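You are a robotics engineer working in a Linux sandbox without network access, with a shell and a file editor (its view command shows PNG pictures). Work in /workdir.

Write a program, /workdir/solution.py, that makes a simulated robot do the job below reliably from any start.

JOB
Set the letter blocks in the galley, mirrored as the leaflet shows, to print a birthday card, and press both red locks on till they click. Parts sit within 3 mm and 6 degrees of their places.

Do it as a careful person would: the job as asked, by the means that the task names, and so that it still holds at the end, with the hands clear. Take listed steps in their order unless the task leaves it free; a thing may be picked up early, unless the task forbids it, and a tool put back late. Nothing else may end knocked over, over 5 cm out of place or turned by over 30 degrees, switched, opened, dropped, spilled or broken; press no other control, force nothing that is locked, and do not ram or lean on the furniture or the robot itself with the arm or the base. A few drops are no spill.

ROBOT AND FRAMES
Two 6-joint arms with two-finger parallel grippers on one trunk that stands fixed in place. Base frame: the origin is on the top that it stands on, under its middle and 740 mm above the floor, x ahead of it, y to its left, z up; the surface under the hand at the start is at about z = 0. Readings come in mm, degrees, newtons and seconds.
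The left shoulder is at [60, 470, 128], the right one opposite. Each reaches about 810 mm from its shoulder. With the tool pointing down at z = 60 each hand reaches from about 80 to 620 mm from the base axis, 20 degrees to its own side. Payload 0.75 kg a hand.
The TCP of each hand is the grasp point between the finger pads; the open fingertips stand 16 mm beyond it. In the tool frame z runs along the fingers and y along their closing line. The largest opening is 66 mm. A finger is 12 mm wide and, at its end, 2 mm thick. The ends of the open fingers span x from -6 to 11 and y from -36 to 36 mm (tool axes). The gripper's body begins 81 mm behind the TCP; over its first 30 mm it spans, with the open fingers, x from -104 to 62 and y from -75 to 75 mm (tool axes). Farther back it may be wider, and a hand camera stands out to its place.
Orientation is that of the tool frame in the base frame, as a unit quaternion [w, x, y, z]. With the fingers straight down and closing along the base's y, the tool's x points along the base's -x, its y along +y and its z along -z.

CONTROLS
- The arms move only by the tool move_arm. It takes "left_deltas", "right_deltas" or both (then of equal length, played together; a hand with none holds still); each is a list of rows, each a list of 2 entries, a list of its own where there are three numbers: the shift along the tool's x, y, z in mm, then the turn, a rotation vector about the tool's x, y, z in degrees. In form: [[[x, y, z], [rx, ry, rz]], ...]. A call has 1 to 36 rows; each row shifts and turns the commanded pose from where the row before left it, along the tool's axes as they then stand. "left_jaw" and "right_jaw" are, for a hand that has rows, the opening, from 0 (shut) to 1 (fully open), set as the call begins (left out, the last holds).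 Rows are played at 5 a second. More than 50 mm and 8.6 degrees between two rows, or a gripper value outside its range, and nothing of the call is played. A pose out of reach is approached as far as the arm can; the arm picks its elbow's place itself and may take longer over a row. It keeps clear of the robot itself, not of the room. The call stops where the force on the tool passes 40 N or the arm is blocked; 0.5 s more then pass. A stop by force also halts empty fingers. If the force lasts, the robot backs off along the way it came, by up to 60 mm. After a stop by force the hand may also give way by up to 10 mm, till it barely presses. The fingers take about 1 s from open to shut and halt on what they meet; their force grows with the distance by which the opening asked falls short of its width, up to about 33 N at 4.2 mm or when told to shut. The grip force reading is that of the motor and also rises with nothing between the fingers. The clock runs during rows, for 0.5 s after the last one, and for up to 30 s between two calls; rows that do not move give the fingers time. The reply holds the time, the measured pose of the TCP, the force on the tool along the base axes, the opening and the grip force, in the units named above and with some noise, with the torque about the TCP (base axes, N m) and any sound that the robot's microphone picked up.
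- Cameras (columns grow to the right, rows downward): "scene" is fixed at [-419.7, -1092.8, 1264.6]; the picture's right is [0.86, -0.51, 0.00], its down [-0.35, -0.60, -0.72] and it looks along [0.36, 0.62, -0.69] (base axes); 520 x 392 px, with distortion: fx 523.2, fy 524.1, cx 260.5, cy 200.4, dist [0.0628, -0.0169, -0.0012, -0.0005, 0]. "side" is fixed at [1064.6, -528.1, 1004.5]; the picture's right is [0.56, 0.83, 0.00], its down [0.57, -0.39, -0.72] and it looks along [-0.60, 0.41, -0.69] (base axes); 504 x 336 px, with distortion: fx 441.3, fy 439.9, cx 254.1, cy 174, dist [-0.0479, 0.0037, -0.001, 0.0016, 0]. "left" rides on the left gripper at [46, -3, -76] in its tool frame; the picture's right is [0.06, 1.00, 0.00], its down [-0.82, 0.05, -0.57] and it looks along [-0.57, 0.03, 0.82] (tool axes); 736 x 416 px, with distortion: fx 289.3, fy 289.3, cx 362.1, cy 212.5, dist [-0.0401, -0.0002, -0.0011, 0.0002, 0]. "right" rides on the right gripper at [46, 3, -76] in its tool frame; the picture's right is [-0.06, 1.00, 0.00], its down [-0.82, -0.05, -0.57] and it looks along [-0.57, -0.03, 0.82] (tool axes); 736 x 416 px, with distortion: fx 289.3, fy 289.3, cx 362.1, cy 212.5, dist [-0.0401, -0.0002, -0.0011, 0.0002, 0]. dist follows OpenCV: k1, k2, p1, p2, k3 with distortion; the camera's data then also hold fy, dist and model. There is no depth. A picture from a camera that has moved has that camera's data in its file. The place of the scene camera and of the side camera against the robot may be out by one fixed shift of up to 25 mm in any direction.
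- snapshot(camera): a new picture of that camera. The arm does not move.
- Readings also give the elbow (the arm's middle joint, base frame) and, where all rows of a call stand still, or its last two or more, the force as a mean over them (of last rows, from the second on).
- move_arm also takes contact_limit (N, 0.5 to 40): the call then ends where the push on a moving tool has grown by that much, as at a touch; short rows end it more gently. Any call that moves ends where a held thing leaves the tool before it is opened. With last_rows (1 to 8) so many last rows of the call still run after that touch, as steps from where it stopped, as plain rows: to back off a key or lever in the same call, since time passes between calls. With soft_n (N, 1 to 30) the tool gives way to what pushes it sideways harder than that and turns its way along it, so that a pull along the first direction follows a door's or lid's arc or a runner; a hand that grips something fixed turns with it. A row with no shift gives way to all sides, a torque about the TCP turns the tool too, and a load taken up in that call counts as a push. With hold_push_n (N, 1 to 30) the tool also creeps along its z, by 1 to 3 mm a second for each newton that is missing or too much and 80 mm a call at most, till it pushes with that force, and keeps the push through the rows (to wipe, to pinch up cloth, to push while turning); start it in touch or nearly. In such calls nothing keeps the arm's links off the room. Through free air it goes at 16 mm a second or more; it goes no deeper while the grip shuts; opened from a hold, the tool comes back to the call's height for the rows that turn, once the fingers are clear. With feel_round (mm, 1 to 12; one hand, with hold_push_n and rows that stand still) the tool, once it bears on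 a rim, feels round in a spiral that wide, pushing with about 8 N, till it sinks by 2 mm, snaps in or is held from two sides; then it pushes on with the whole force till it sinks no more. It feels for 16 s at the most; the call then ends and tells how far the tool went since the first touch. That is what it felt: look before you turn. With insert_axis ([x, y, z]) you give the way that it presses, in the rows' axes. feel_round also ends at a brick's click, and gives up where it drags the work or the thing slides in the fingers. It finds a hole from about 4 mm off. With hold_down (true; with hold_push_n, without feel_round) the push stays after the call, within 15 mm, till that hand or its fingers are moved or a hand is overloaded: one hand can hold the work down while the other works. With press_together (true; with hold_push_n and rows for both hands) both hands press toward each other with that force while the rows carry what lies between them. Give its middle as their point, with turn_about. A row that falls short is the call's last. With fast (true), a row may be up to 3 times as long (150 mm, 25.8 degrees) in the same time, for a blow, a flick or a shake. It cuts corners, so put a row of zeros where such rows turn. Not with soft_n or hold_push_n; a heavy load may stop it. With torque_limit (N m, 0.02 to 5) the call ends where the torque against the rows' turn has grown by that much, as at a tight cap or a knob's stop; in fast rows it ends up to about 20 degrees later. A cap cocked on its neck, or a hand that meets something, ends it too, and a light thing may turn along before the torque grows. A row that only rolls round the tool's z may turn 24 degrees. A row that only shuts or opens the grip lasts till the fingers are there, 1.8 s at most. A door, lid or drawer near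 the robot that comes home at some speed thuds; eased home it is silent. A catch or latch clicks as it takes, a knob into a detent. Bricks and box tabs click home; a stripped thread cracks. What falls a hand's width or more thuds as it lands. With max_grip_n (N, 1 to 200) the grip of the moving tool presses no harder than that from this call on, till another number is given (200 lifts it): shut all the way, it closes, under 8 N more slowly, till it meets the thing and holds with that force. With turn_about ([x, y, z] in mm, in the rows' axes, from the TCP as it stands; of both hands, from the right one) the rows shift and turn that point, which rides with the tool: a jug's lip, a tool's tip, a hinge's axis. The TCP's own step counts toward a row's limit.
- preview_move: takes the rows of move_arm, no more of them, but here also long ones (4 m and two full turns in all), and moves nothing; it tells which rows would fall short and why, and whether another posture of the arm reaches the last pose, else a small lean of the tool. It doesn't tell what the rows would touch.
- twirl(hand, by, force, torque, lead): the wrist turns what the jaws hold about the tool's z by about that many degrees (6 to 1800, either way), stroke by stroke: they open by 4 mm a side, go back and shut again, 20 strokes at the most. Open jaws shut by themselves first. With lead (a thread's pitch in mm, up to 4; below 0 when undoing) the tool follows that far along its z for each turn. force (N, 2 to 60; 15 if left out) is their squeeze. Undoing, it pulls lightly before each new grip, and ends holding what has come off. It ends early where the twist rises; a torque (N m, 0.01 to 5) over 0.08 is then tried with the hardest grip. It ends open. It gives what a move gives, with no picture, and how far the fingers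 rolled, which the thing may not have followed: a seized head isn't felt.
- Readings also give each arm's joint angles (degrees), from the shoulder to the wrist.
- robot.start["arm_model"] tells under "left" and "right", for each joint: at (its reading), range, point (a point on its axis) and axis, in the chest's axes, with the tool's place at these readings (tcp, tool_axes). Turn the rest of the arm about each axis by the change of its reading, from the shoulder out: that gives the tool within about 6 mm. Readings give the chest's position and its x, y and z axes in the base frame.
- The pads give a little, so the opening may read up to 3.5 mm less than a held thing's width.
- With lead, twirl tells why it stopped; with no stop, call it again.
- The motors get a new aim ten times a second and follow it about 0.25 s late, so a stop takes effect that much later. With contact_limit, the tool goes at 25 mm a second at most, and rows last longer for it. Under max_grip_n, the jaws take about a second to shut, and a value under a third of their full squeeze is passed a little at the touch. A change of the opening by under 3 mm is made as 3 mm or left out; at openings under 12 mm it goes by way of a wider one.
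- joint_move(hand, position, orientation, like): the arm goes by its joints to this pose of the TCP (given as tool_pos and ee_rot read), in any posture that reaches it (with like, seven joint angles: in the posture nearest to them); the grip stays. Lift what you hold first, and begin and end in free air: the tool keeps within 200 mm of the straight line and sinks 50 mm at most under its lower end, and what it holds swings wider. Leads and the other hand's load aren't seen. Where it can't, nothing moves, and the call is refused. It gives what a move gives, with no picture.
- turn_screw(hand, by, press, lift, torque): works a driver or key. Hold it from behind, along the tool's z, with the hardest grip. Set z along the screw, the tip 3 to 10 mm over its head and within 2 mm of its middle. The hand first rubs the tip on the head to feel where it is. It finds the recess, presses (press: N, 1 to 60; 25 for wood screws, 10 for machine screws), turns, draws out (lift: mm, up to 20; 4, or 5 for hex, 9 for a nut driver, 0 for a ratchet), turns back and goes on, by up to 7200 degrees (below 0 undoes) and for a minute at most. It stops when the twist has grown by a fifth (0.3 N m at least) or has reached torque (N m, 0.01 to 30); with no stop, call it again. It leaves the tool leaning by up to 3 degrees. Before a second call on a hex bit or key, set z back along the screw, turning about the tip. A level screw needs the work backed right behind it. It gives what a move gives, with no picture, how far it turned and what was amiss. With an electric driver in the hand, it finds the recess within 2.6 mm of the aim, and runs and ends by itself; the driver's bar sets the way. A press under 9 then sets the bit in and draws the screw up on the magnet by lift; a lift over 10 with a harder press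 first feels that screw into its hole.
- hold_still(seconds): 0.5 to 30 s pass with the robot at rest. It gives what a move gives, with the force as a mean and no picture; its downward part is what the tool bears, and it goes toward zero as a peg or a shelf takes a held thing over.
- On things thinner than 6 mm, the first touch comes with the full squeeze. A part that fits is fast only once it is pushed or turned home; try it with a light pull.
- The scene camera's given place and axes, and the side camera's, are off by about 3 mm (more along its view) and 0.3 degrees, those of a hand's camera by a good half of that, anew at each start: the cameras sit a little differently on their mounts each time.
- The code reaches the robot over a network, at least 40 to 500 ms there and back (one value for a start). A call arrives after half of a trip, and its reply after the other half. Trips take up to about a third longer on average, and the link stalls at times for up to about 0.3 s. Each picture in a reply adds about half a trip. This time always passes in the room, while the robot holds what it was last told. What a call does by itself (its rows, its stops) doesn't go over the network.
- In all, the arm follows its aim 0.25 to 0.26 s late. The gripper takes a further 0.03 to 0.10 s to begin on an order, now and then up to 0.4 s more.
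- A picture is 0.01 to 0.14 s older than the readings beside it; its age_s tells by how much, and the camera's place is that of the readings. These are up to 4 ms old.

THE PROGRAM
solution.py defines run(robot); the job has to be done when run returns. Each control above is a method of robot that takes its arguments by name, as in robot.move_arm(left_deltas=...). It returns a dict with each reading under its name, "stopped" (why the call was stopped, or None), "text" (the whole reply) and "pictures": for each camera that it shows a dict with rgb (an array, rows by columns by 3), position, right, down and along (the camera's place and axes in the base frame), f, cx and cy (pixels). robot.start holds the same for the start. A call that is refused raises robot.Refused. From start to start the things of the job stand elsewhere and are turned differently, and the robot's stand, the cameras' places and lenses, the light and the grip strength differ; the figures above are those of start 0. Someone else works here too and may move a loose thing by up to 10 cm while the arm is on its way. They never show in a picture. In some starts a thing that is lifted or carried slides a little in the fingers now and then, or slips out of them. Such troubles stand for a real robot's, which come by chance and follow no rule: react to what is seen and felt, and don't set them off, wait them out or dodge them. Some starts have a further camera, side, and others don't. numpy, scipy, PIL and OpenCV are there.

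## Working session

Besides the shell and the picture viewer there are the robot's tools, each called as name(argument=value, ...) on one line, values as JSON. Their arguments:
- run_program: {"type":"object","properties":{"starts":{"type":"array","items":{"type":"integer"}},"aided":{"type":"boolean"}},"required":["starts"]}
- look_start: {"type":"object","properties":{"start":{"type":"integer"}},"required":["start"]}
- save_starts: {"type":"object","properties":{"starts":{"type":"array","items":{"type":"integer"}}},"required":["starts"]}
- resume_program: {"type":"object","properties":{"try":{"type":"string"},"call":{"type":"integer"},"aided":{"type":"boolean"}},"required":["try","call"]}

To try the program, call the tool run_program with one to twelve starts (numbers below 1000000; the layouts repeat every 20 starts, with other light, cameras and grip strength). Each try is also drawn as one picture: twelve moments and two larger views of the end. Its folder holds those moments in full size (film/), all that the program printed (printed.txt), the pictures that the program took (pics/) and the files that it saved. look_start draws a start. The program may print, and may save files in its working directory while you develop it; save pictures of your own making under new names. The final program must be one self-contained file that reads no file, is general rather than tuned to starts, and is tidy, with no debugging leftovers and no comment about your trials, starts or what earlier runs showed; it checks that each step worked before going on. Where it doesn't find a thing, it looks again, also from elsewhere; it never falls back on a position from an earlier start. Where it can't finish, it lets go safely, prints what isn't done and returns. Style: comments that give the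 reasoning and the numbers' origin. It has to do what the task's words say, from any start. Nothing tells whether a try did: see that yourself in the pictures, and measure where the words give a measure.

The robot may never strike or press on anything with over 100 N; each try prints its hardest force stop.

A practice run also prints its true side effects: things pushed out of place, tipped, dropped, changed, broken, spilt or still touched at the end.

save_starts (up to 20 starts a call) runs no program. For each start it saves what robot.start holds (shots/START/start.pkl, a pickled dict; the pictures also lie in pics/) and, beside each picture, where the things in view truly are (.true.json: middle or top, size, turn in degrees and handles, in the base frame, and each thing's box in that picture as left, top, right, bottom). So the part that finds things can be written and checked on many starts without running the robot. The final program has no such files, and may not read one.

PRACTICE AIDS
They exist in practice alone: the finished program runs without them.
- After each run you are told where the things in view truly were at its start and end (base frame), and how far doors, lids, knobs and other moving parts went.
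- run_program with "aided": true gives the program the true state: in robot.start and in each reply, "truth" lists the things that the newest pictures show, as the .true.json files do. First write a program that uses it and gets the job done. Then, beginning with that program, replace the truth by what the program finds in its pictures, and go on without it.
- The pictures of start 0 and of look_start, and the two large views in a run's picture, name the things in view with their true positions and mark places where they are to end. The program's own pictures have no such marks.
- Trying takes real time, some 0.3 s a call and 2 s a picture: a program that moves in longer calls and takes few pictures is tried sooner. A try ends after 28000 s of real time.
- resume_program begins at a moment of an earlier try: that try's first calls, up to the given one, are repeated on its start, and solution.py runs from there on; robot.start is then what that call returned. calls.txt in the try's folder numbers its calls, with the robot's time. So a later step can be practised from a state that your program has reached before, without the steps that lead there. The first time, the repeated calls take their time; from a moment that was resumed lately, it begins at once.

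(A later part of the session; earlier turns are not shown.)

```bash
cd /workdir && cat src/b_vision.py | sed -n 1,420p
```

```text
# ---------------------------------------------------------------------------------------------- pictures

WOOD, RED, SCARLET, INKLESS = range(4)      # a picture's feature layers


class Picture:
    """A hand camera's picture, with its feature layers and the mask of what may be measured."""

    def __init__(self, data):
        self.lens = np.array([[data["f"], 0, data["cx"]], [0, data["fy"], data["cy"]], [0, 0, 1]])
        self.dist = np.array(data["dist"], float)
        axes = np.array([data["right"], data["down"], data["along"]]).T
        self.read = pose(Rotation.from_matrix(axes), data["position"])      # the camera's pose as the motors tell it
        self.rgb = np.asarray(data["rgb"], np.uint8)
        self.free = np.ones(self.rgb.shape[:2], np.uint8)

    @property
    @lru_cache(maxsize=4)       # 5 MB a picture
    def layers(self):
        """Red less blue tells wood from the grey, white and blue around it, also in shade. A lock has as little green
        as blue, wood has more. The last layer tells bare wood from the dark letters at any brightness."""
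        r, g, b = cv2.split(cv2.GaussianBlur(self.rgb.astype(np.float32), (0, 0), 0.7))
        return cv2.merge([r - b, r, r - g - 1.5 * np.maximum(g - b, 0),
                          0.6 * np.log(r + 20) + 2 * (r - b) / (r + b + 20)])

    def for_outline(self, kind):
        """For a block, a copy with the galley's redder wood greyed out: a rail looks woodier than a block's shaded side."""
        if kind == LOCK:
            return self
        r, g, b = cv2.split(self.rgb.astype(np.float32))
        redder = np.clip((0.58 - (g - b) / np.maximum(r - b, 1)) / 0.16, 0, 1)      # a rail has 0.35, a block 0.65
        other = copy(self)
        other.rgb = np.uint8(cv2.merge([r, g, b + redder * np.maximum(r - b, 0)]))
        return other

    def project(self, points):
        """Pixels of points in the camera's frame."""
        depth = np.maximum(points[..., 2], 1.0)
        x, y = points[..., 0] / depth, points[..., 1] / depth
        k1, k2, p1, p2, _ = self.dist
        r = np.minimum(x * x + y * y, 4)
        g = 1 + k1 * r + k2 * r * r
        u = np.stack([x * g + 2 * p1 * x * y + p2 * (r + 2 * x * x), y * g + p1 * (r + 2 * y * y) + 2 * p2 * x * y], -1)
        return u * np.diag(self.lens)[:2] + self.lens[:2, 2]

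    @staticmethod
    def sample(image, pixels):
        u = pixels.astype(np.float32)
        if u.ndim == 2:
            return cv2.remap(image, u[None, :, 0], u[None, :, 1], cv2.INTER_LINEAR)[0]
        return cv2.remap(image, u[..., 0], u[..., 1], cv2.INTER_LINEAR)

    def plan(self, image, T, xs, ys, z):
        """The image as it falls on the plane at height z of the frame T (given in the camera's frame)."""
        x, y = np.meshgrid(xs, ys)
        return self.sample(image, self.project(apply(T, np.stack([x, y, np.full_like(x, z, float)], -1))))

    def hide(self, mask, points, margin):
        """Strikes the hull of these points (camera frame) from a mask."""
        if points[:, 2].min() > 10:
            hull = cv2.convexHull(np.round(self.project(points)).astype(np.int32))
            cv2.fillConvexPoly(mask, hull, 0)
            cv2.polylines(mask, [hull], True, 0, 2 * margin + 1)

    def hide_fingers(self, tool, opening, margin):
        """Strikes the fingers, given the tool's pose in the camera's frame, and the picture's border."""
        self.free[:] = 1
        for side in (1, -1):
            outline = np.array([(7.9, 4.4, 16), (7.5, 0, 16), (-1.3, 0, 16), (-13.9, 1, -19), (19, 36, -35)])
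            a, b, c, d, e = self.project(apply(tool, (outline + (0, opening / 2, 0)) * (1, side, 1)))
            far = a[0] + side * 900
            polygon = np.array([a, b, c, c + 5 * (d - c), (far, 900), (far, e[1] - 12), e])
            cv2.fillPoly(self.free, [np.round(polygon).astype(np.int32)], 0)
        self.free = cv2.erode(self.free, np.ones((2 * margin + 1,) * 2, np.uint8), borderValue=0)


# ---------------------------------------------------------------------------------------------- edge models
# A model takes the camera's place in the thing's frame and gives rows of: a point on an edge, the edge's
# direction, the direction in which the layer falls off across it, and the layer.

def outline_edges(polygon, z, step, inset, layer):
    rows = []
    polygon = np.array(polygon, float)
    for a, b in zip(polygon, np.roll(polygon, -1, 0)):
        length = np.linalg.norm(b - a)
        d = (b - a) / length
        spare = min(inset, length / 2)
        n = max(1, round((length - 2 * spare) / step))
        for s in spare + (length - 2 * spare) * (np.arange(n) + 0.5) / n:
            rows.append([*(a + d * s), z, *d, 0, d[1], -d[0], 0, layer])
    return np.array(rows)


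def box_edges(extent):
    """The twelve edges of a box that stands on the origin, each with the normals of its two faces."""
    rows, normals, axes = [], [], np.eye(3)
    for k, s, t in itertools.product(range(3), (1, -1), (1, -1)):
        a, b = s * axes[k - 1], t * axes[k - 2]
        for along in np.linspace(-1, 1, round(extent[k] - 3)) * (extent[k] / 2 - 2):
            rows.append([*((a + b + axes[Z]) * extent / 2 + along * axes[k]), *axes[k], *(a + b), WOOD])
            normals.append([a, b])
    return np.array(rows), np.array(normals)


def facing(edges, eye):
    return np.sum(edges[:, 6:9] * (eye - edges[:, :3]), 1) > 0


GALLEY_EDGES = outline_edges(GALLEY_OUTLINE, RAIL_TOP, 2.0, 1.0, WOOD)
GLYPH_EDGES = {k: np.vstack([outline_edges(c, BLOCK_TOP, 1.0, 0.8, RED) for c in GLYPHS[k]]) for k in GLYPHS}
BODY_EDGES = {k: box_edges(np.array([WIDTH[k], BLOCK_LENGTH, BODY_TOP])) for k in GLYPHS}


def block_edges(letter, eye, body=True):
    """The letter, unless it is seen edge on or from behind, and the body's silhouette."""
    glyph = GLYPH_EDGES[letter].copy()
    glyph[facing(glyph, eye), 2] = BODY_TOP         # where the letter's wall is seen, the colour changes at its foot
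    glyph[:, 6:9] *= -1
    box, normals = BODY_EDGES[letter]
    seen = np.einsum("nij,nj->ni", normals, eye - box[:, :3]) > 0
    box = box[seen[:, 0] != seen[:, 1]]
    if unit(eye - (0, 0, BLOCK_TOP))[Z] < 0.25:
        return box
    return np.vstack([glyph, box]) if body else glyph


def lock_edges(eye):
    """The cylinder's silhouette: the far side of its top, the near side of its foot and the two lines between."""
    radius = LOCK_RADIUS - 0.45         # flutes, rounded edges and blur make it look this much slimmer
    a = np.radians(np.arange(0, 360, 5.0))
    out = np.c_[np.cos(a), np.sin(a), 0 * a]
    rim = np.c_[radius * out, np.cross([0, 0, 1], out), out, np.full(len(a), SCARLET)]
    wall = facing(rim, eye)
    rim[:, 2] = np.where(wall, 0 if eye[2] > 0 else LOCK_TOP, LOCK_TOP if eye[2] > LOCK_TOP else 0)
    distance = math.hypot(eye[0], eye[1])
    if distance < 1.5 * LOCK_RADIUS:
        return rim
    sides = []
    for sign in (1, -1):
        b = math.atan2(eye[1], eye[0]) + sign * math.acos(radius / distance)
        n = np.array([math.cos(b), math.sin(b), 0])
        sides += [[*(radius * n + (0, 0, z)), 0, 0, 1, *n, SCARLET] for z in np.arange(2, LOCK_TOP - 1, 1.5)]
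    return np.vstack([rim, sides])


def part_edges(kind, body=True):
    return lock_edges if kind == LOCK else lambda eye: block_edges(kind, eye, body)


@dataclass
class Fit:
    T: np.ndarray           # the thing in the camera's frame
    cov: np.ndarray
    edges: np.ndarray
    seen: np.ndarray        # the edge points in view
    good: np.ndarray        # those that the picture bears out

    @property
    def quality(self):
        """The share borne out; a thing that is mostly hidden can't score high."""
        return self.good.sum() / max(self.seen.sum(), 40)


def find_edges(picture, mask, T, edges, reach):
    """Looks across each edge, up to reach pixels either way, for the strongest step near it."""
    points = edges[:, :3]
    u = picture.project(apply(T, points))
    along = unit(picture.project(apply(T, points + 0.1 * edges[:, 3:6])) - u)
    across = np.c_[along[:, 1], -along[:, 0]]
    across *= np.sign(np.sum(across * (picture.project(apply(T, points + 0.1 * edges[:, 6:9])) - u), 1))[:, None]
    steps = np.arange(-reach - 1, reach + 1.01, 0.5)
    line = u[:, None] + steps[None, :, None] * across[:, None]
    i = np.arange(len(edges))
    profile = sum(picture.sample(picture.layers, line + k * along[:, None]) for k in (-1, 0, 1)) / 3
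    profile = profile[i, :, edges[:, 9].astype(int)]
    fall, steps = profile[:, :-2] - profile[:, 2:], steps[1:-1]
    peak = (fall[:, 1:-1] >= fall[:, :-2]) & (fall[:, 1:-1] > fall[:, 2:])
    score = np.where(peak, fall[:, 1:-1] * np.exp(-0.5 * (steps[1:-1] / reach) ** 2), 0)
    k = score.argmax(1) + 1
    a, b, c = fall[i, k - 1], fall[i, k], fall[i, k + 1]
    offset = steps[k] + 0.25 * (a - c) / np.minimum(a - 2 * b + c, -1e-6)
    seen = (picture.sample(mask, u) > 0) & (apply(T, points)[:, 2] > 20)
    found = seen & (score.max(1) > 0) & (b > 3)          # 3 grey levels a pixel stand clear of the grain
    return u, across, offset, seen, found


NUDGES = [twist(0.01 * e) for e in np.eye(6)]


def fit_edges(picture, model, prior, cov, reaches, start=None, mask=None):
    """The pose that best agrees with the picture's edges and with a prior pose of covariance cov.

    Blur makes bright areas a little wider; that is fitted along, for each layer."""
    mask = picture.free if mask is None else mask
    T = prior if start is None else start
    weight = np.eye(9) / 0.25 ** 2
    weight[:6, :6] = np.linalg.inv(cov)
    x = np.zeros(9)
    for reach in reaches:
        edges = model(inverse(T)[:3, 3])
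        u, across, offset, seen, found = find_edges(picture, mask, T, edges, reach)
        J = np.stack([np.sum((picture.project(apply(T @ n, edges[:, :3])) - u) * across, 1) / 0.01 for n in NUDGES]
                     + [edges[:, 9] == layer for layer in (WOOD, RED, SCARLET)], 1)
        off_prior = np.r_[untwist(inverse(prior) @ T), 0, 0, 0]
        x[:6] = 0
        for scale in np.geomspace(reach, max(0.5, reach / 5), 5):
            w = found / (1 + ((offset - J @ x) / scale) ** 2) ** 2 / max(0.6, reach / 3) ** 2
            H = J.T @ (J * w[:, None]) + weight
            x = np.linalg.solve(H, J.T @ (w * offset) - weight @ off_prior)
        T = T @ twist(x[:6])
    return Fit(T, np.linalg.inv(H)[:6, :6], edges, seen, found & (abs(offset - J @ x) < 1))


def spread(*sigmas):
    return np.diag(np.square(np.array(sigmas, float)))


def pixels_per_mm(picture, T):
    return picture.lens[0, 0] / max(T[2, 3], 50)


# ---------------------------------------------------------------------------------------------- searching

def galley_template(step, angle):
    """+1 on the galley's wood, -1 in its channels and in a band round it."""
    half = round(152 / step)
    layers = np.zeros((2, 2 * half + 1, 2 * half + 1), np.uint8)
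    for layer, polygon in zip(layers, (GALLEY_OUTLINE, [(-134, -70), (134, -70), (134, 70), (-134, 70)])):
        points = np.array(polygon) @ turn(Z, angle)[:2, :2].T / step + half
        cv2.fillPoly(layer, [np.round(points * 16).astype(np.int32)], 1, shift=4)
    return 2 * layers[0].astype(np.float32) - layers[1]


def galley_wood(picture):
    """+1 for reddish-brown, -1 for anything else; 0 where hidden, and on the blocks' yellower wood."""
    r, g, b = cv2.split(picture.rgb.astype(np.float32))
    brown = (r - b > 0.25 * (r + 10)) & (g - b > 0.1 * (r - b))
    return np.where(brown, g - b < 0.58 * (r - b), -1.0).astype(np.float32) * picture.free


def search_galley(pictures, cameras, centre, radius, angles, step):
    """The best-matching galley poses, one for each angle, from the pictures laid together on the rails' plane."""
    span = np.arange(-radius - 152, radius + 152 + step / 2, step)
    xs, ys = centre[0] + span, centre[1] + span
    total = weight = 0
    for picture, camera in zip(pictures, cameras):
        view = picture.plan(galley_wood(picture), inverse(camera), xs, ys, RAIL_TOP)
        total, weight = total + view, weight + abs(view)
    mosaic = (total / np.maximum(weight, 1)).astype(np.float32)
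    found = []
    for angle in angles:
        template = galley_template(step, angle)
        _, score, _, (i, j) = cv2.minMaxLoc(cv2.matchTemplate(mosaic, template, cv2.TM_CCORR))
        half = len(template) // 2
        found.append((score * step ** 2, shift(xs[i + half], ys[j + half]) @ turn(Z, angle)))
    return sorted(found, key=lambda f: -f[0])


class LetterMatcher:
    """Correlates round patches of a top view with every letter at every tenth degree."""
    STEP, RADIUS = 1.5, 14      # mm a pixel, pixels

    def __init__(self):
        span = np.arange(-self.RADIUS, self.RADIUS + 1)
        i, j = np.meshgrid(span, span)
        inside = np.hypot(i, j) <= self.RADIUS
        self.i, self.j = i[inside], j[inside]
        self.keys, patterns, masks = [], [], []
        for letter, contours in GLYPHS.items():
            drawing = np.ones((256, 256), np.float32)       # 4 pixels a millimetre
            cv2.fillPoly(drawing, [np.round(np.array(c) * 4 + 128).astype(np.int32) for c in contours], 0)
            drawing = cv2.GaussianBlur(drawing, (0, 0), 3.5)
            for angle in range(0, 180 if letter in SYMMETRIC else 360, 10):
                p = np.c_[self.i, self.j] * self.STEP @ turn(Z, angle)[:2, :2]
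                mask = np.all(abs(p) < size(letter)[:2] / 2, 1)
                pattern = Picture.sample(drawing, p * 4 + 128)
                self.keys.append((letter, angle))
                patterns.append(unit((pattern - pattern[mask].mean()) * mask))
                masks.append(mask)
        self.patterns, self.masks = np.float32(patterns).T, np.float32(masks).T
        bare = np.maximum(self.patterns, 0)
        self.bare = bare / bare.sum(0)

    def scores(self, view, wood, rows, columns):
        """Faint patterns score low, and so do those that have no wood round the letter."""
        around = rows[:, None] + self.j, columns[:, None] + self.i
        patches = view[around]
        patches -= patches.mean(1, keepdims=True)
        count = self.masks.sum(0)
        variance = np.square(patches) @ self.masks - np.square(patches @ self.masks) / count
        match = patches @ self.patterns / np.sqrt(variance + 0.015 * count)
        return match * np.minimum(1, np.float32(wood[around]) @ self.bare / 0.7)


MATCHER = LetterMatcher()


def peaks(scores, places, least, distance):
    """Indices of the best scores, no two of them closer than distance."""
    kept = []
    for k in np.argsort(-scores):
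        if scores[k] < least:
            break
        if all(np.linalg.norm(places[k] - places[other]) > distance for other in kept):
            kept.append(k)
    return kept


def disc_mean(view, radius):
    n = math.ceil(radius)
    disc = np.float32(np.hypot(*np.mgrid[-n:n + 1, -n:n + 1]) <= radius)
    return cv2.filter2D(np.float32(view), -1, disc / disc.sum(), borderType=cv2.BORDER_CONSTANT)


def lock_red(layers):
    """1 for full red; the lamp's glare turns it pink, which counts for less."""
    redness = layers[..., SCARLET] / (layers[..., RED] + 25)
    return np.float32(np.where(redness > 0.3, 1, 0.6 * (redness > 0.12)))


def reaches_for(picture, T, error):
    """Search widths in pixels that close in from an error in millimetres."""
    return np.geomspace(max(3.0, error * pixels_per_mm(picture, T)), 2, 4)


def fit_askew(picture, kind, T, mask):
    """The best fit of a part that may lean on a rim or a rail, given where its top is."""
    top = shift(z=size(kind)[Z])
    guesses = [T @ top @ turn(Z, way) @ turn(X, 14) @ turn(Z, -way) @ inverse(top) for way in range(0, 360, 60)]
    return max((fit_edges(picture, part_edges(kind), guess, spread(4, 4, 6, 8, 8, 6), reaches_for(picture, T, 3.5), mask=mask)
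                for guess in guesses), key=lambda fit: fit.quality)


def search_parts(picture, T, x_range, y_range, cov, mask):
    """Blocks and locks that stand upright near z = 0 of the frame T (given in the camera's frame): (kind, fit, score)."""
    step, border = MATCHER.STEP, MATCHER.RADIUS + 1
    xs, ys = (np.arange(low - border * step, high + border * step, step) for low, high in (x_range, y_range))
    blur = max(0.3, 0.5 * pixels_per_mm(picture, T @ shift(np.mean(x_range), np.mean(y_range))))
    layers = cv2.GaussianBlur(picture.layers, (0, 0), blur)
    inner = np.zeros((len(ys), len(xs)), bool)
    inner[border:-border, border:-border] = True
    found = []

    def refine(kind, row, column, angle, score):
        guess = T @ shift(xs[column], ys[row]) @ turn(Z, angle)
        fit = fit_edges(picture, part_edges(kind), guess, cov, reaches_for(picture, guess, 2.5), mask=mask)
        if fit.quality < 0.8 and score > 0.7 and kind not in ("I", LOCK) and pixels_per_mm(picture, guess) > 1.7:
            askew = fit_askew(picture, kind, fit.T, mask)
            fit = askew if askew.quality > fit.quality + 0.15 else fit
        return kind, fit, score + fit.quality - 0.1 * (kind == "I")      # any letter's stroke passes for an I

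    view = picture.plan(layers, T, xs, ys, BLOCK_TOP - 1)
    visible = picture.plan(mask, T, xs, ys, BLOCK_TOP - 1)
    tan = view[..., WOOD] > 0.22 * (view[..., RED] + 10)
    # Where the lamp glares on a block, its wood is nearly white and its letter only a little darker.
    looks = (view[..., INKLESS], tan), (view[..., RED] / 100, tan | (view[..., RED] > 200))

    def scores(cells):
        return np.maximum(*(MATCHER.scores(*look, *cells.T) for look in looks))
    cells = np.argwhere(inner & (disc_mean(tan, 12) > 0.1) & (disc_mean(visible, 10) > 0.97))
    top_scores = np.concatenate([scores(some).max(1) for some in np.array_split(cells, len(cells) // 500 + 1)])
    for k in peaks(top_scores, cells * step, 0.55, 14):
        # Similar letters peak at slightly different places: try the best few that differ.
        near = cells[np.linalg.norm(cells - cells[k], axis=1) * step < 5]
        table = scores(near)
        best, trials = table.max(0), []
        for t in np.argsort(-best):
            letter, angle = MATCHER.keys[t]
            if len(trials) == 3 or best[t] < best.max() - 0.2:
                break
            if all(letter != l or abs((angle - a + 180) % 360 - 180) > 40 for l, a, _ in trials):
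                trials.append((letter, angle, t))
        found.append(max((refine(l, *near[table[:, t].argmax()], a, best[t]) for l, a, t in trials), key=lambda f: f[2]))
    # A lock is red both where its top and where its foot would be, and unlike a cloth not all round them.
    foot, top = (picture.plan(lock_red(layers), T, xs, ys, z) for z in (0, LOCK_TOP))
    cover = disc_mean(foot + top, LOCK_RADIUS / step) / 2
    cover *= inner & (picture.plan(mask, T, xs, ys, LOCK_TOP) > 0) & (disc_mean(top > 0, 45 / step) < 0.45)
    cells = np.argwhere((cover > 0.7) & (cover == cv2.dilate(cover, np.ones((9, 9)))))
    for row, column in cells[peaks(cover[tuple(cells.T)], cells * step, 0.7, 22)]:
        found.append(refine(LOCK, row, column, 0, cover[row, column]))
    # Of two finds that overlap only the better one stands.
    found = [f for f in found if f[1].quality > 0.6 and f[2] > 1.42]
    places = np.array([(inverse(T) @ fit.T)[:2, 3] for _, fit, _ in found])
    return [found[k] for k in peaks(np.array([f[2] for f in found]), places, 0, 16)]


def colour_cover(picture, kind, T, xs, ys, mask):
    """Where a part's colour fills a patch too wide for a tray's rim, at half a part's height over the frame T."""
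    r, g, b = cv2.split(cv2.GaussianBlur(picture.rgb.astype(np.float32), (0, 0), 1))
    coloured = lock_red(picture.layers) if kind == LOCK else (r - b > 0.2 * (r + 10)) & (g - b > 0.58 * (r - b))
    view, step = picture.plan(np.float32(coloured) * mask, T, xs, ys, 12), xs[1] - xs[0]
    return disc_mean(view, 18 / step) * (cv2.dilate(disc_mean(view > 0, 6 / step), np.ones((7, 7))) > 0.9)


def ways_to_lie(kind, propped):
    """A part's poses with its middle at the origin: on each of its faces, or else propped up on a rail or a rim."""
    rolls = [roll for roll in range(0, 181 if kind == LOCK else 360, 30) if (roll % 90 > 0) == propped]
    rests = [turn(X, roll) for roll in rolls]
    if kind != LOCK:
        rests += [turn(Y, roll) for roll in rolls if roll % 180] + [turn(X, 90) @ turn(Z, roll) for roll in rolls if propped]
    return [turn(Z, angle) @ rest @ shift(z=-size(kind)[Z] / 2) for rest in rests
            for angle in range(0, 1 if kind == LOCK and abs(rest[Z, Z]) > 0.99 else 360, 15)]


def marking(picture, kind, T):
    """Whether the letter, or a lock's hole, is where this pose has it: from 1 to -1, and 0 if it faces away.

    A part's outline is the same when it is turned end for end, so only this tells which way it lies."""
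    eye = inverse(T)[:3, 3]
    if kind == LOCK:
        points, view = np.array([(x, y, 0) for x in (-1, 1) for y in (-1, 1)]), -unit(eye)[Z]
    else:
        points, view = GLYPH_EDGES[kind][:, :3] - 1.5 * GLYPH_EDGES[kind][:, 6:9], unit(eye - (0, 0, BLOCK_TOP))[Z]
    values = picture.sample(picture.layers, picture.project(apply(T, points)))
    if kind == LOCK:
        around = picture.sample(picture.layers, picture.project(apply(T, 6 * points)))
        dark = values[:, RED] < 0.7 * np.median(around[:, RED])
    else:
        dark = values[:, WOOD] < 0.15 * (values[:, RED] + 10)
```

```bash
cd /workdir && cat src/b_vision.py | sed -n 420,510p; cat src/a_base.py | cut -c1-200
```

```text
        dark = values[:, WOOD] < 0.15 * (values[:, RED] + 10)
    return (2 * dark.mean() - 1) * (view > 0.2)


def fit_lying(picture, kind, T, error, mask):
    """The fit of a part that lies on any face, from a pose that may be off by about this error."""
    about = shift(z=-size(kind)[Z] / 2)
    to_part = np.stack([untwist(inverse(about) @ nudge @ about) / 0.01 for nudge in NUDGES], 1)
    cov = to_part @ spread(*[error] * 3, *[1.5 * error] * 3) @ to_part.T
    return fit_edges(picture, part_edges(kind), T, cov, reaches_for(picture, T, error), mask=mask)


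def finger_offset(pictures, tool):
    """How far the open fingers lie from where the camera's given place puts them (tool frame).

    They are black and stay put in the picture, so the brightest value of each pixel shows them cleanly."""
    picture = pictures[0]
    light = cv2.GaussianBlur(np.max([p.rgb.mean(2) for p in pictures], 0).astype(np.float32), (0, 0), 0.7)
    points, normals = [], []
    for side in (1, -1):
        for a, b, n in (((14.1, 22.6, -19.1), (7.9, 4.4, 16), 14), ((7.5, 0, 16), (-1.3, 0, 16), 8),
                        ((-1.3, 0, 16), (-13.9, 3.4, -19.1), 14)):
            line = (np.linspace(a, b, n + 4)[2:-2] + (0, FULL_OPENING / 2, 0)) * (1, side, 1)
            d = unit(np.diff(picture.project(apply(tool, line[[0, -1]])), axis=0)[0])
            points.append(line)
            normals.append(np.tile(side * np.array([-d[1], d[0]]), (n, 1)))
    points, normals = np.vstack(points), np.vstack(normals)
    offset = np.zeros(3)
    for step, width in ((1.0, 2.5), (0.5, 1.5), (0.2, 1.0), (0.07, 0.8)):
        n = 6 if step == 1 else 3
        trials = offset + step * np.array(list(itertools.product(range(-n, n + 1), repeat=3)))
        u = picture.project(apply(tool, trials[:, None] + points))
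        outside, inside = (picture.sample(light, u + s * width * normals) for s in (1, -1))
        offset = trials[np.sum((outside - inside) / (outside + inside + 40), 1).argmax()]
    return offset


class Leaflet:
    """The room taken by the leaflet's stand: all that lies behind its face, x = a + b y + c z, and between its ends."""
    WIDTH = 420.0

    def __init__(self, a, b=0.0, c=0.5, points=None):
        front, along = np.array([-1, b, c, a]) / math.sqrt(1 + b * b + c * c), unit(np.array([b, 1, 0, 0]))
        # It may reach a whole width from either end of the print that was seen.
        low, high = (-1e4, 1e4) if points is None else np.percentile(points @ along[:3], (1, 99))
        log("leaflet", a, b, c, low, high, high - low, 0 if points is None else len(points))   #D
        ends = along - (0, 0, 0, max(high + 15, low + self.WIDTH)), (0, 0, 0, min(low - 15, high - self.WIDTH)) - along
        self.planes = np.array([front] + [math.cos(t) * front + math.sin(t) * end
                                          for end in ends for t in np.radians([30, 60, 90])])

    def clearance(self, points):
        """The distance from the hull of these points, or of each such set: the widest gap along the planes' normals."""
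        return (np.asarray(points) @ self.planes[:, :3].T + self.planes[:, 3]).min(-2).max(-1)


def find_leaflet(pictures, cameras):
    """The leaflet, from print matched between pictures and triangulated; None if it isn't seen."""
    sift, matcher, views, cloud = cv2.SIFT_create(), cv2.BFMatcher(), [], [np.zeros((0, 3))]
    for picture, camera in zip(pictures, cameras):
        keys, codes = sift.detectAndCompute(cv2.cvtColor(picture.rgb, cv2.COLOR_RGB2GRAY), picture.free)
        if len(keys) > 10:
            u = cv2.undistortPoints(np.array([k.pt for k in keys])[:, None], picture.lens, picture.dist)[:, 0]
            views.append((camera[:3, 3], unit(np.c_[u, np.ones(len(u))] @ camera[:3, :3].T), codes))
    for (a, rays_a, codes_a), (b, rays_b, codes_b) in itertools.combinations(views, 2):
        pairs = [m for m, n in matcher.knnMatch(codes_a, codes_b, k=2) if m.distance < 0.75 * n.distance]
        u, v = rays_a[[m.queryIdx for m in pairs]], rays_b[[m.trainIdx for m in pairs]]
        cos = np.sum(u * v, 1)
        s = (u @ (b - a) - cos * (v @ (b - a))) / (1 - cos * cos + 1e-9)
        t = cos * s - v @ (b - a)
        on_a, on_b = a + u * s[:, None], b + v * t[:, None]
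        cloud.append(on_a[(np.linalg.norm(on_a - on_b, axis=1) < 2) & (cos < 0.99) & (s > 50) & (t > 50)])
    cloud = np.vstack(cloud)
    cloud = cloud[(cloud[:, 2] > 35) & (cloud[:, 0] > 300) & (cloud[:, 0] < 800)]       # above the parts, on the table
    if len(cloud) < 25:
        return None
    A, random, best = np.c_[np.ones(len(cloud)), cloud[:, 1:]], np.random.default_rng(0), np.zeros(len(cloud), bool)
    for _ in range(400):
        three = random.choice(len(cloud), 3, replace=False)
        plane = np.linalg.lstsq(A[three], cloud[three, 0], rcond=None)[0]
        on = abs(A @ plane - cloud[:, 0]) < 3
        if on.sum() > best.sum() and abs(plane[1]) < 0.5 and 0.1 < plane[2] < 1.2:
            best = on
    return Leaflet(*np.linalg.lstsq(A[best], cloud[best, 0], rcond=None)[0], cloud[best]) if best.sum() >= 25 else None

"""Sets HAPPY BIRTHDAY in the type galley and presses the two line locks on.

The arms are soft and their readings are degrees off, while a block has under a millimetre of play in
its channel. So the galley, whose shape is known, serves as the ruler: every picture of it refines
a model of the arm's errors, and each part is steered home by pictures that show both it and the galley.

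Lengths are in mm and angles in degrees. A pose is a 4 x 4 matrix. The sizes of the parts and of the
fingers are measured in the hand cameras' pictures; those of the gripper come from the robot's description.
"""
import itertools
import math
import re
from contextlib import suppress
from copy import copy
from dataclasses import dataclass, replace
from functools import lru_cache

import cv2
import numpy as np
from scipy.spatial.transform import Rotation

# ---------------------------------------------------------------------------------------------- the parts

# Galley frame: origin on the table under its middle, x towards the closed end.
RAIL_TOP, FLOOR = 14.0, 6.0
CHANNEL_Y, CHANNEL_HALF = 29.05, 17.75
GALLEY_OUTLINE = [(-124.6, -60), (124, -60), (124, 60), (-124.6, 60), (-124.6, 46.8), (75.6, 46.8), (75.6, 11.3),
                  (-124.6, 11.3), (-124.6, -11.3), (107.3, -11.3), (107.3, -46.8), (-124.6, -46.8)]
PIN_TOP = 20.0
# The leaflet starts each word at its channel's end stop and ends it at the lock's pin: word, y, stop x, pin x.
LINES = [("HAPPY", CHANNEL_Y, 75.6, -65.2), ("BIRTHDAY", -CHANNEL_Y, 107.3, -96.4)]

# Block frame: origin under its middle, y up the letter. Set right, it is parallel to the galley frame.
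BLOCK_LENGTH, BODY_TOP, BLOCK_TOP = 34.0, 20.6, 23.0
WIDTH = dict(H=26.1, A=27.55, P=22.8, Y=26.8, B=23.9, I=12.5, R=24.4, T=22.0, D=25.5)
LETTER_GAP = 0.2            # between the blocks in the leaflet's view from above
# The raised, mirrored letters: outlines run anticlockwise, holes clockwise.
GLYPHS = dict(
    H=[[(-11.1, -14.5), (-5.1, -14.5), (-5.1, -2.7), (5.1, -2.7), (5.1, -14.5), (11.1, -14.5), (11.1, 14.5),
        (5.1, 14.5), (5.1, 2.7), (-5.1, 2.7), (-5.1, 14.5), (-11.1, 14.5)]],
    A=[[(-12, -14.5), (-5.5, -14.5), (-4, -8.8), (4, -8.8), (5.5, -14.5), (12, -14.5), (3.7, 14.5), (-3.7, 14.5)],
       [(2.8, -3.9), (-2.8, -3.9), (0, 6.9)]],
    P=[[(4.2, -14.5), (9.4, -14.5), (9.4, 14.5), (-0.3, 14.5), (-4.5, 14.2), (-7.9, 11.6), (-9.7, 7.6), (-9.7, 3.4),
        (-7.9, -0.5), (-4.6, -3), (-0.2, -3.5), (4.2, -3.5)],
       [(4.2, 9.5), (4.2, 1.5), (-0.3, 1.4), (-3.4, 2), (-4.9, 5.5), (-3.4, 9.1), (-0.3, 9.7)]],
    Y=[[(-3.25, -14.5), (3.25, -14.5), (3.25, -2.3), (11.6, 14.5), (4.85, 14.5), (0, 3.6), (-4.85, 14.5),
        (-11.6, 14.5), (-3.25, -2.3)]],
    B=[[(9.7, -14.5), (9.7, 14.5), (-0.7, 14.5), (-4.9, 13.9), (-8.1, 10.9), (-9.3, 7), (-8.5, 3.2), (-6.8, 0.9),
        (-9.7, -3), (-10.2, -7.2), (-8.8, -11.1), (-5.4, -14), (-1.2, -14.5)],
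       [(4.3, 9.8), (4.3, 2.7), (-0.2, 2.5), (-3, 3.1), (-4.2, 6.3), (-3.1, 9.3), (-0.2, 10)],
       [(4.3, -2.2), (4.3, -9.7), (-0.8, -10), (-3.8, -9.2), (-5, -5.8), (-3.7, -2.7), (-0.7, -1.9)]],
    I=[[(-4.4, -14.5), (4.4, -14.5), (4.4, 14.5), (-4.4, 14.5)]],
    R=[[(4.6, -14.5), (10.3, -14.5), (10.3, 14.5), (-0.6, 14.5), (-4.7, 14), (-8.2, 11.2), (-9.9, 7.7), (-10, 3.6),
        (-8.2, -0.2), (-4.3, -3.4), (-10.5, -14.5), (-4.3, -14.5), (0.3, -3.6), (4.6, -3.6)],
       [(4.6, 9.5), (4.6, 1.5), (-0.3, 1.4), (-3.6, 2), (-5.2, 5.5), (-3.6, 9), (-0.3, 9.7)]],
    T=[[(-2.6, -14.5), (2.6, -14.5), (2.6, 9.5), (9.15, 9.5), (9.15, 14.5), (-9.15, 14.5), (-9.15, 9.5), (-2.6, 9.5)]],
    D=[[(10.6, -14.5), (10.6, 14.5), (2.9, 14.5), (-2.1, 14.1), (-6.4, 11.5), (-9.2, 7.6), (-10.7, 2.5),
        (-10.7, -2.5), (-9.2, -7.6), (-6.4, -11.5), (-2.1, -14.1), (2.9, -14.5)],
       [(4.8, 9.2), (4.8, -9.2), (2.3, -9.8), (-1.5, -8.9), (-4.3, -5), (-5.2, 0), (-4.3, 5), (-1.5, 8.9), (2.3, 9.8)]])
SYMMETRIC = "HI"            # the same after half a turn
LOCK, LOCK_RADIUS, LOCK_TOP = "lock", 12.0, 26.0
TRAY_FLOOR = 5.0


def off_galley(points):
    """How far points in the galley's frame lie outside its outline."""
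    return np.linalg.norm(np.maximum(abs(points[..., :2]) - (124, 60), 0), axis=-1)


def size(kind):
    if kind == LOCK:
        return np.array([2 * LOCK_RADIUS, 2 * LOCK_RADIUS, LOCK_TOP])
    return np.array([WIDTH[kind], BLOCK_LENGTH, BLOCK_TOP])


def corners(kind):
    """Points whose hull is the part."""
    w, l, h = size(kind)
    if kind == LOCK:
        ring = [(w / 2 * math.cos(a), w / 2 * math.sin(a)) for a in np.arange(12) * math.pi / 6]
    else:
        ring = [(-w / 2, -l / 2), (w / 2, -l / 2), (w / 2, l / 2), (-w / 2, l / 2)]
    return np.array([(x, y, z) for z in (0, h) for x, y in ring])


# ---------------------------------------------------------------------------------------------- poses

X, Y, Z = range(3)


def turn(axis, angle):
    c, s = math.cos(math.radians(angle)), math.sin(math.radians(angle))
    i, j = (axis + 1) % 3, (axis + 2) % 3
    T = np.eye(4)
    T[i, i], T[j, j], T[j, i], T[i, j] = c, c, s, -s
    return T


def shift(x=0.0, y=0.0, z=0.0):
    T = np.eye(4)
    T[:3, 3] = x, y, z
    return T


def pose(rotation, position):
    T = shift(*position)
    T[:3, :3] = rotation.as_matrix()
    return T


def inverse(T):
    U = np.eye(4)
    U[:3, :3] = T[:3, :3].T
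    U[:3, 3] = -U[:3, :3] @ T[:3, 3]
    return U


def apply(T, points):
    return np.asarray(points, float) @ T[:3, :3].T + T[:3, 3]


def twist(v):
    """The pose for a shift and a rotation vector."""
    return pose(Rotation.from_rotvec(v[3:], degrees=True), v[:3])


def untwist(T):
    return np.r_[T[:3, 3], Rotation.from_matrix(T[:3, :3]).as_rotvec(degrees=True)]


def heading(T):
    return math.degrees(math.atan2(T[1, 0] - T[0, 1], T[0, 0] + T[1, 1]))


def tilt(T):
    return math.degrees(math.acos(min(1.0, max(-1.0, T[2, 2]))))


def level(T):
    """The same place and heading, standing straight."""
    return shift(*T[:3, 3]) @ turn(Z, heading(T))


def apart(A, B):
    """Horizontal distance of two poses."""
    return math.hypot(A[0, 3] - B[0, 3], A[1, 3] - B[1, 3])


def unit(v):
    return v / (np.linalg.norm(v, axis=-1, keepdims=True) + 1e-9)


def at_height(T, z):
    T = T.copy()
    T[..., 2, 3] = z
    return T


def lowest_at(kind, T, z):
    """A part's pose, raised or lowered so that its lowest point is at z."""
    return shift(z=z - apply(T, corners(kind))[:, 2].min()) @ T


def footing(kind, T):
    """How a part lies: a frame under its middle with z up, given in its own frame, and its size along those axes.

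    If the part isn't upright, x is the side that has to come up next."""
    up = T[2, :3].copy()
    if kind == LOCK and abs(up[Z]) < 0.7:
        up = unit(up * (1, 1, 0))
    else:
        up = np.sign(up) * (abs(up) == abs(up).max())
    ahead = np.array([1, 0, 0] if abs(up[Z]) > 0.5 else [0, 0, 1])
    F = shift(z=size(kind)[Z] / 2)
    F[:3, :3] = np.array([ahead, np.cross(up, ahead), up]).T
    extent = np.linalg.norm(F[:3, :3] * size(kind)[:, None], axis=0)
    return F @ shift(z=-extent[Z] / 2), extent


def upright(T):
    return T[2, 2] > 0.7


def middle(kind, T):
    return T @ shift(z=size(kind)[Z] / 2)


def settled(kind, T):
    """A part's measured pose without a tilt that is too slight to be real; a lock's outline tells little of its tilt."""
    F, _ = footing(kind, T)
    return level(T @ F) @ inverse(F) if kind == LOCK or tilt(T @ F) < 5 else T


# ---------------------------------------------------------------------------------------------- the arm

DOWN = turn(Y, 180)         # fingers straight down, the camera on the side towards the robot
SHOULDERS = dict(left=(60, 470, 128), right=(60, -470, 128))
UPPER_ARM, FOREARM, HAND = 305.9, 300.0, 199.7      # from the joint axes of the arm model
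CAMERAS = dict(left=(46.4, -2.8, -76.0), right=(46.4, 2.8, -76.0))      # in the tool frame
FULL_OPENING = 66.0
TIP = np.array([3.1, 0, 16])                        # the middle between the fingertips, tool frame
PAD = np.array([2.5, 0, 11])                        # the middle of the pads' touch on a part


def forward(hand, q):
    """Tool pose for: waist, shoulder (up), elbow (down), forearm roll, wrist bend (down), tool roll."""
    return (shift(*SHOULDERS[hand]) @ turn(Z, q[0]) @ turn(Y, -q[1]) @ shift(UPPER_ARM) @ turn(Y, q[2])
            @ shift(FOREARM) @ turn(X, q[3]) @ turn(Y, q[4]) @ turn(X, q[5]) @ shift(HAND) @ turn(Y, 90))


def joints(hand, T):
    """The elbow-up joint angles for a tool pose, or a stack of them; out of reach the elbow comes out straight."""
    w = np.moveaxis(T[..., :3, 3] - T[..., :3, 2] * HAND - SHOULDERS[hand], -1, 0)
    bend = np.arccos(np.clip((np.sum(w * w, 0) - UPPER_ARM ** 2 - FOREARM ** 2) / (2 * UPPER_ARM * FOREARM), -1, 1))
    rise = np.arctan2(w[2], np.hypot(w[0], w[1])) + np.arctan2(FOREARM * np.sin(bend), UPPER_ARM + FOREARM * np.cos(bend))
    waist, dip = np.arctan2(w[1], w[0]), bend - rise
    along = np.stack([np.cos(waist) * np.cos(dip), np.sin(waist) * np.cos(dip), -np.sin(dip)], -1)      # the forearm
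    across = np.stack([-np.sin(waist), np.cos(waist), 0 * waist], -1)
    (xa, ya, za), (_, _, zb), (_, _, zc) = (np.einsum("...i,...ij->j...", v, T[..., :3, :3])
                                            for v in (along, across, np.cross(along, across)))
    return np.degrees(np.stack([waist, rise, bend, np.arctan2(zb, -zc), np.arccos(np.clip(za, -1, 1)),
                                np.arctan2(ya, -xa)], -1))


def joint_path(hand, a, b, step):
    """Joint angles from a to b, both included, that carry the TCP along a straight line in steps of at most step mm.

    The rolls go by their joints, so that they take the way round that their range allows."""
    start, end = forward(hand, a)[:3, 3], forward(hand, b)[:3, 3]
    swing = max(np.abs(b - a)[3:].max(), abs(b[0] - a[0]), Rotation.from_matrix(
        forward(hand, a)[:3, :3].T @ forward(hand, b)[:3, :3]).magnitude() * 180 / math.pi)
    path = [a]
    for t in np.linspace(0, 1, 1 + math.ceil(max(np.linalg.norm(end - start) / step, swing / 6, 1)))[1:-1]:
        q = a + (b - a) * t
        for _ in range(4):
            T = forward(hand, q)
            T[:3, 3] = start + (end - start) * t
            arm = joints(hand, T)[:3]
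            q[4] += (q[2] - q[1]) - (arm[2] - arm[1])
            q[:3] = arm
        path.append(q)
    return path + [b]


def levers(q):
    """How level upper arm, forearm and hand lie: their weights load the joints in this proportion."""
    return np.cos(np.radians([q[1], q[2] - q[1], q[4] + q[2] - q[1]]))
```

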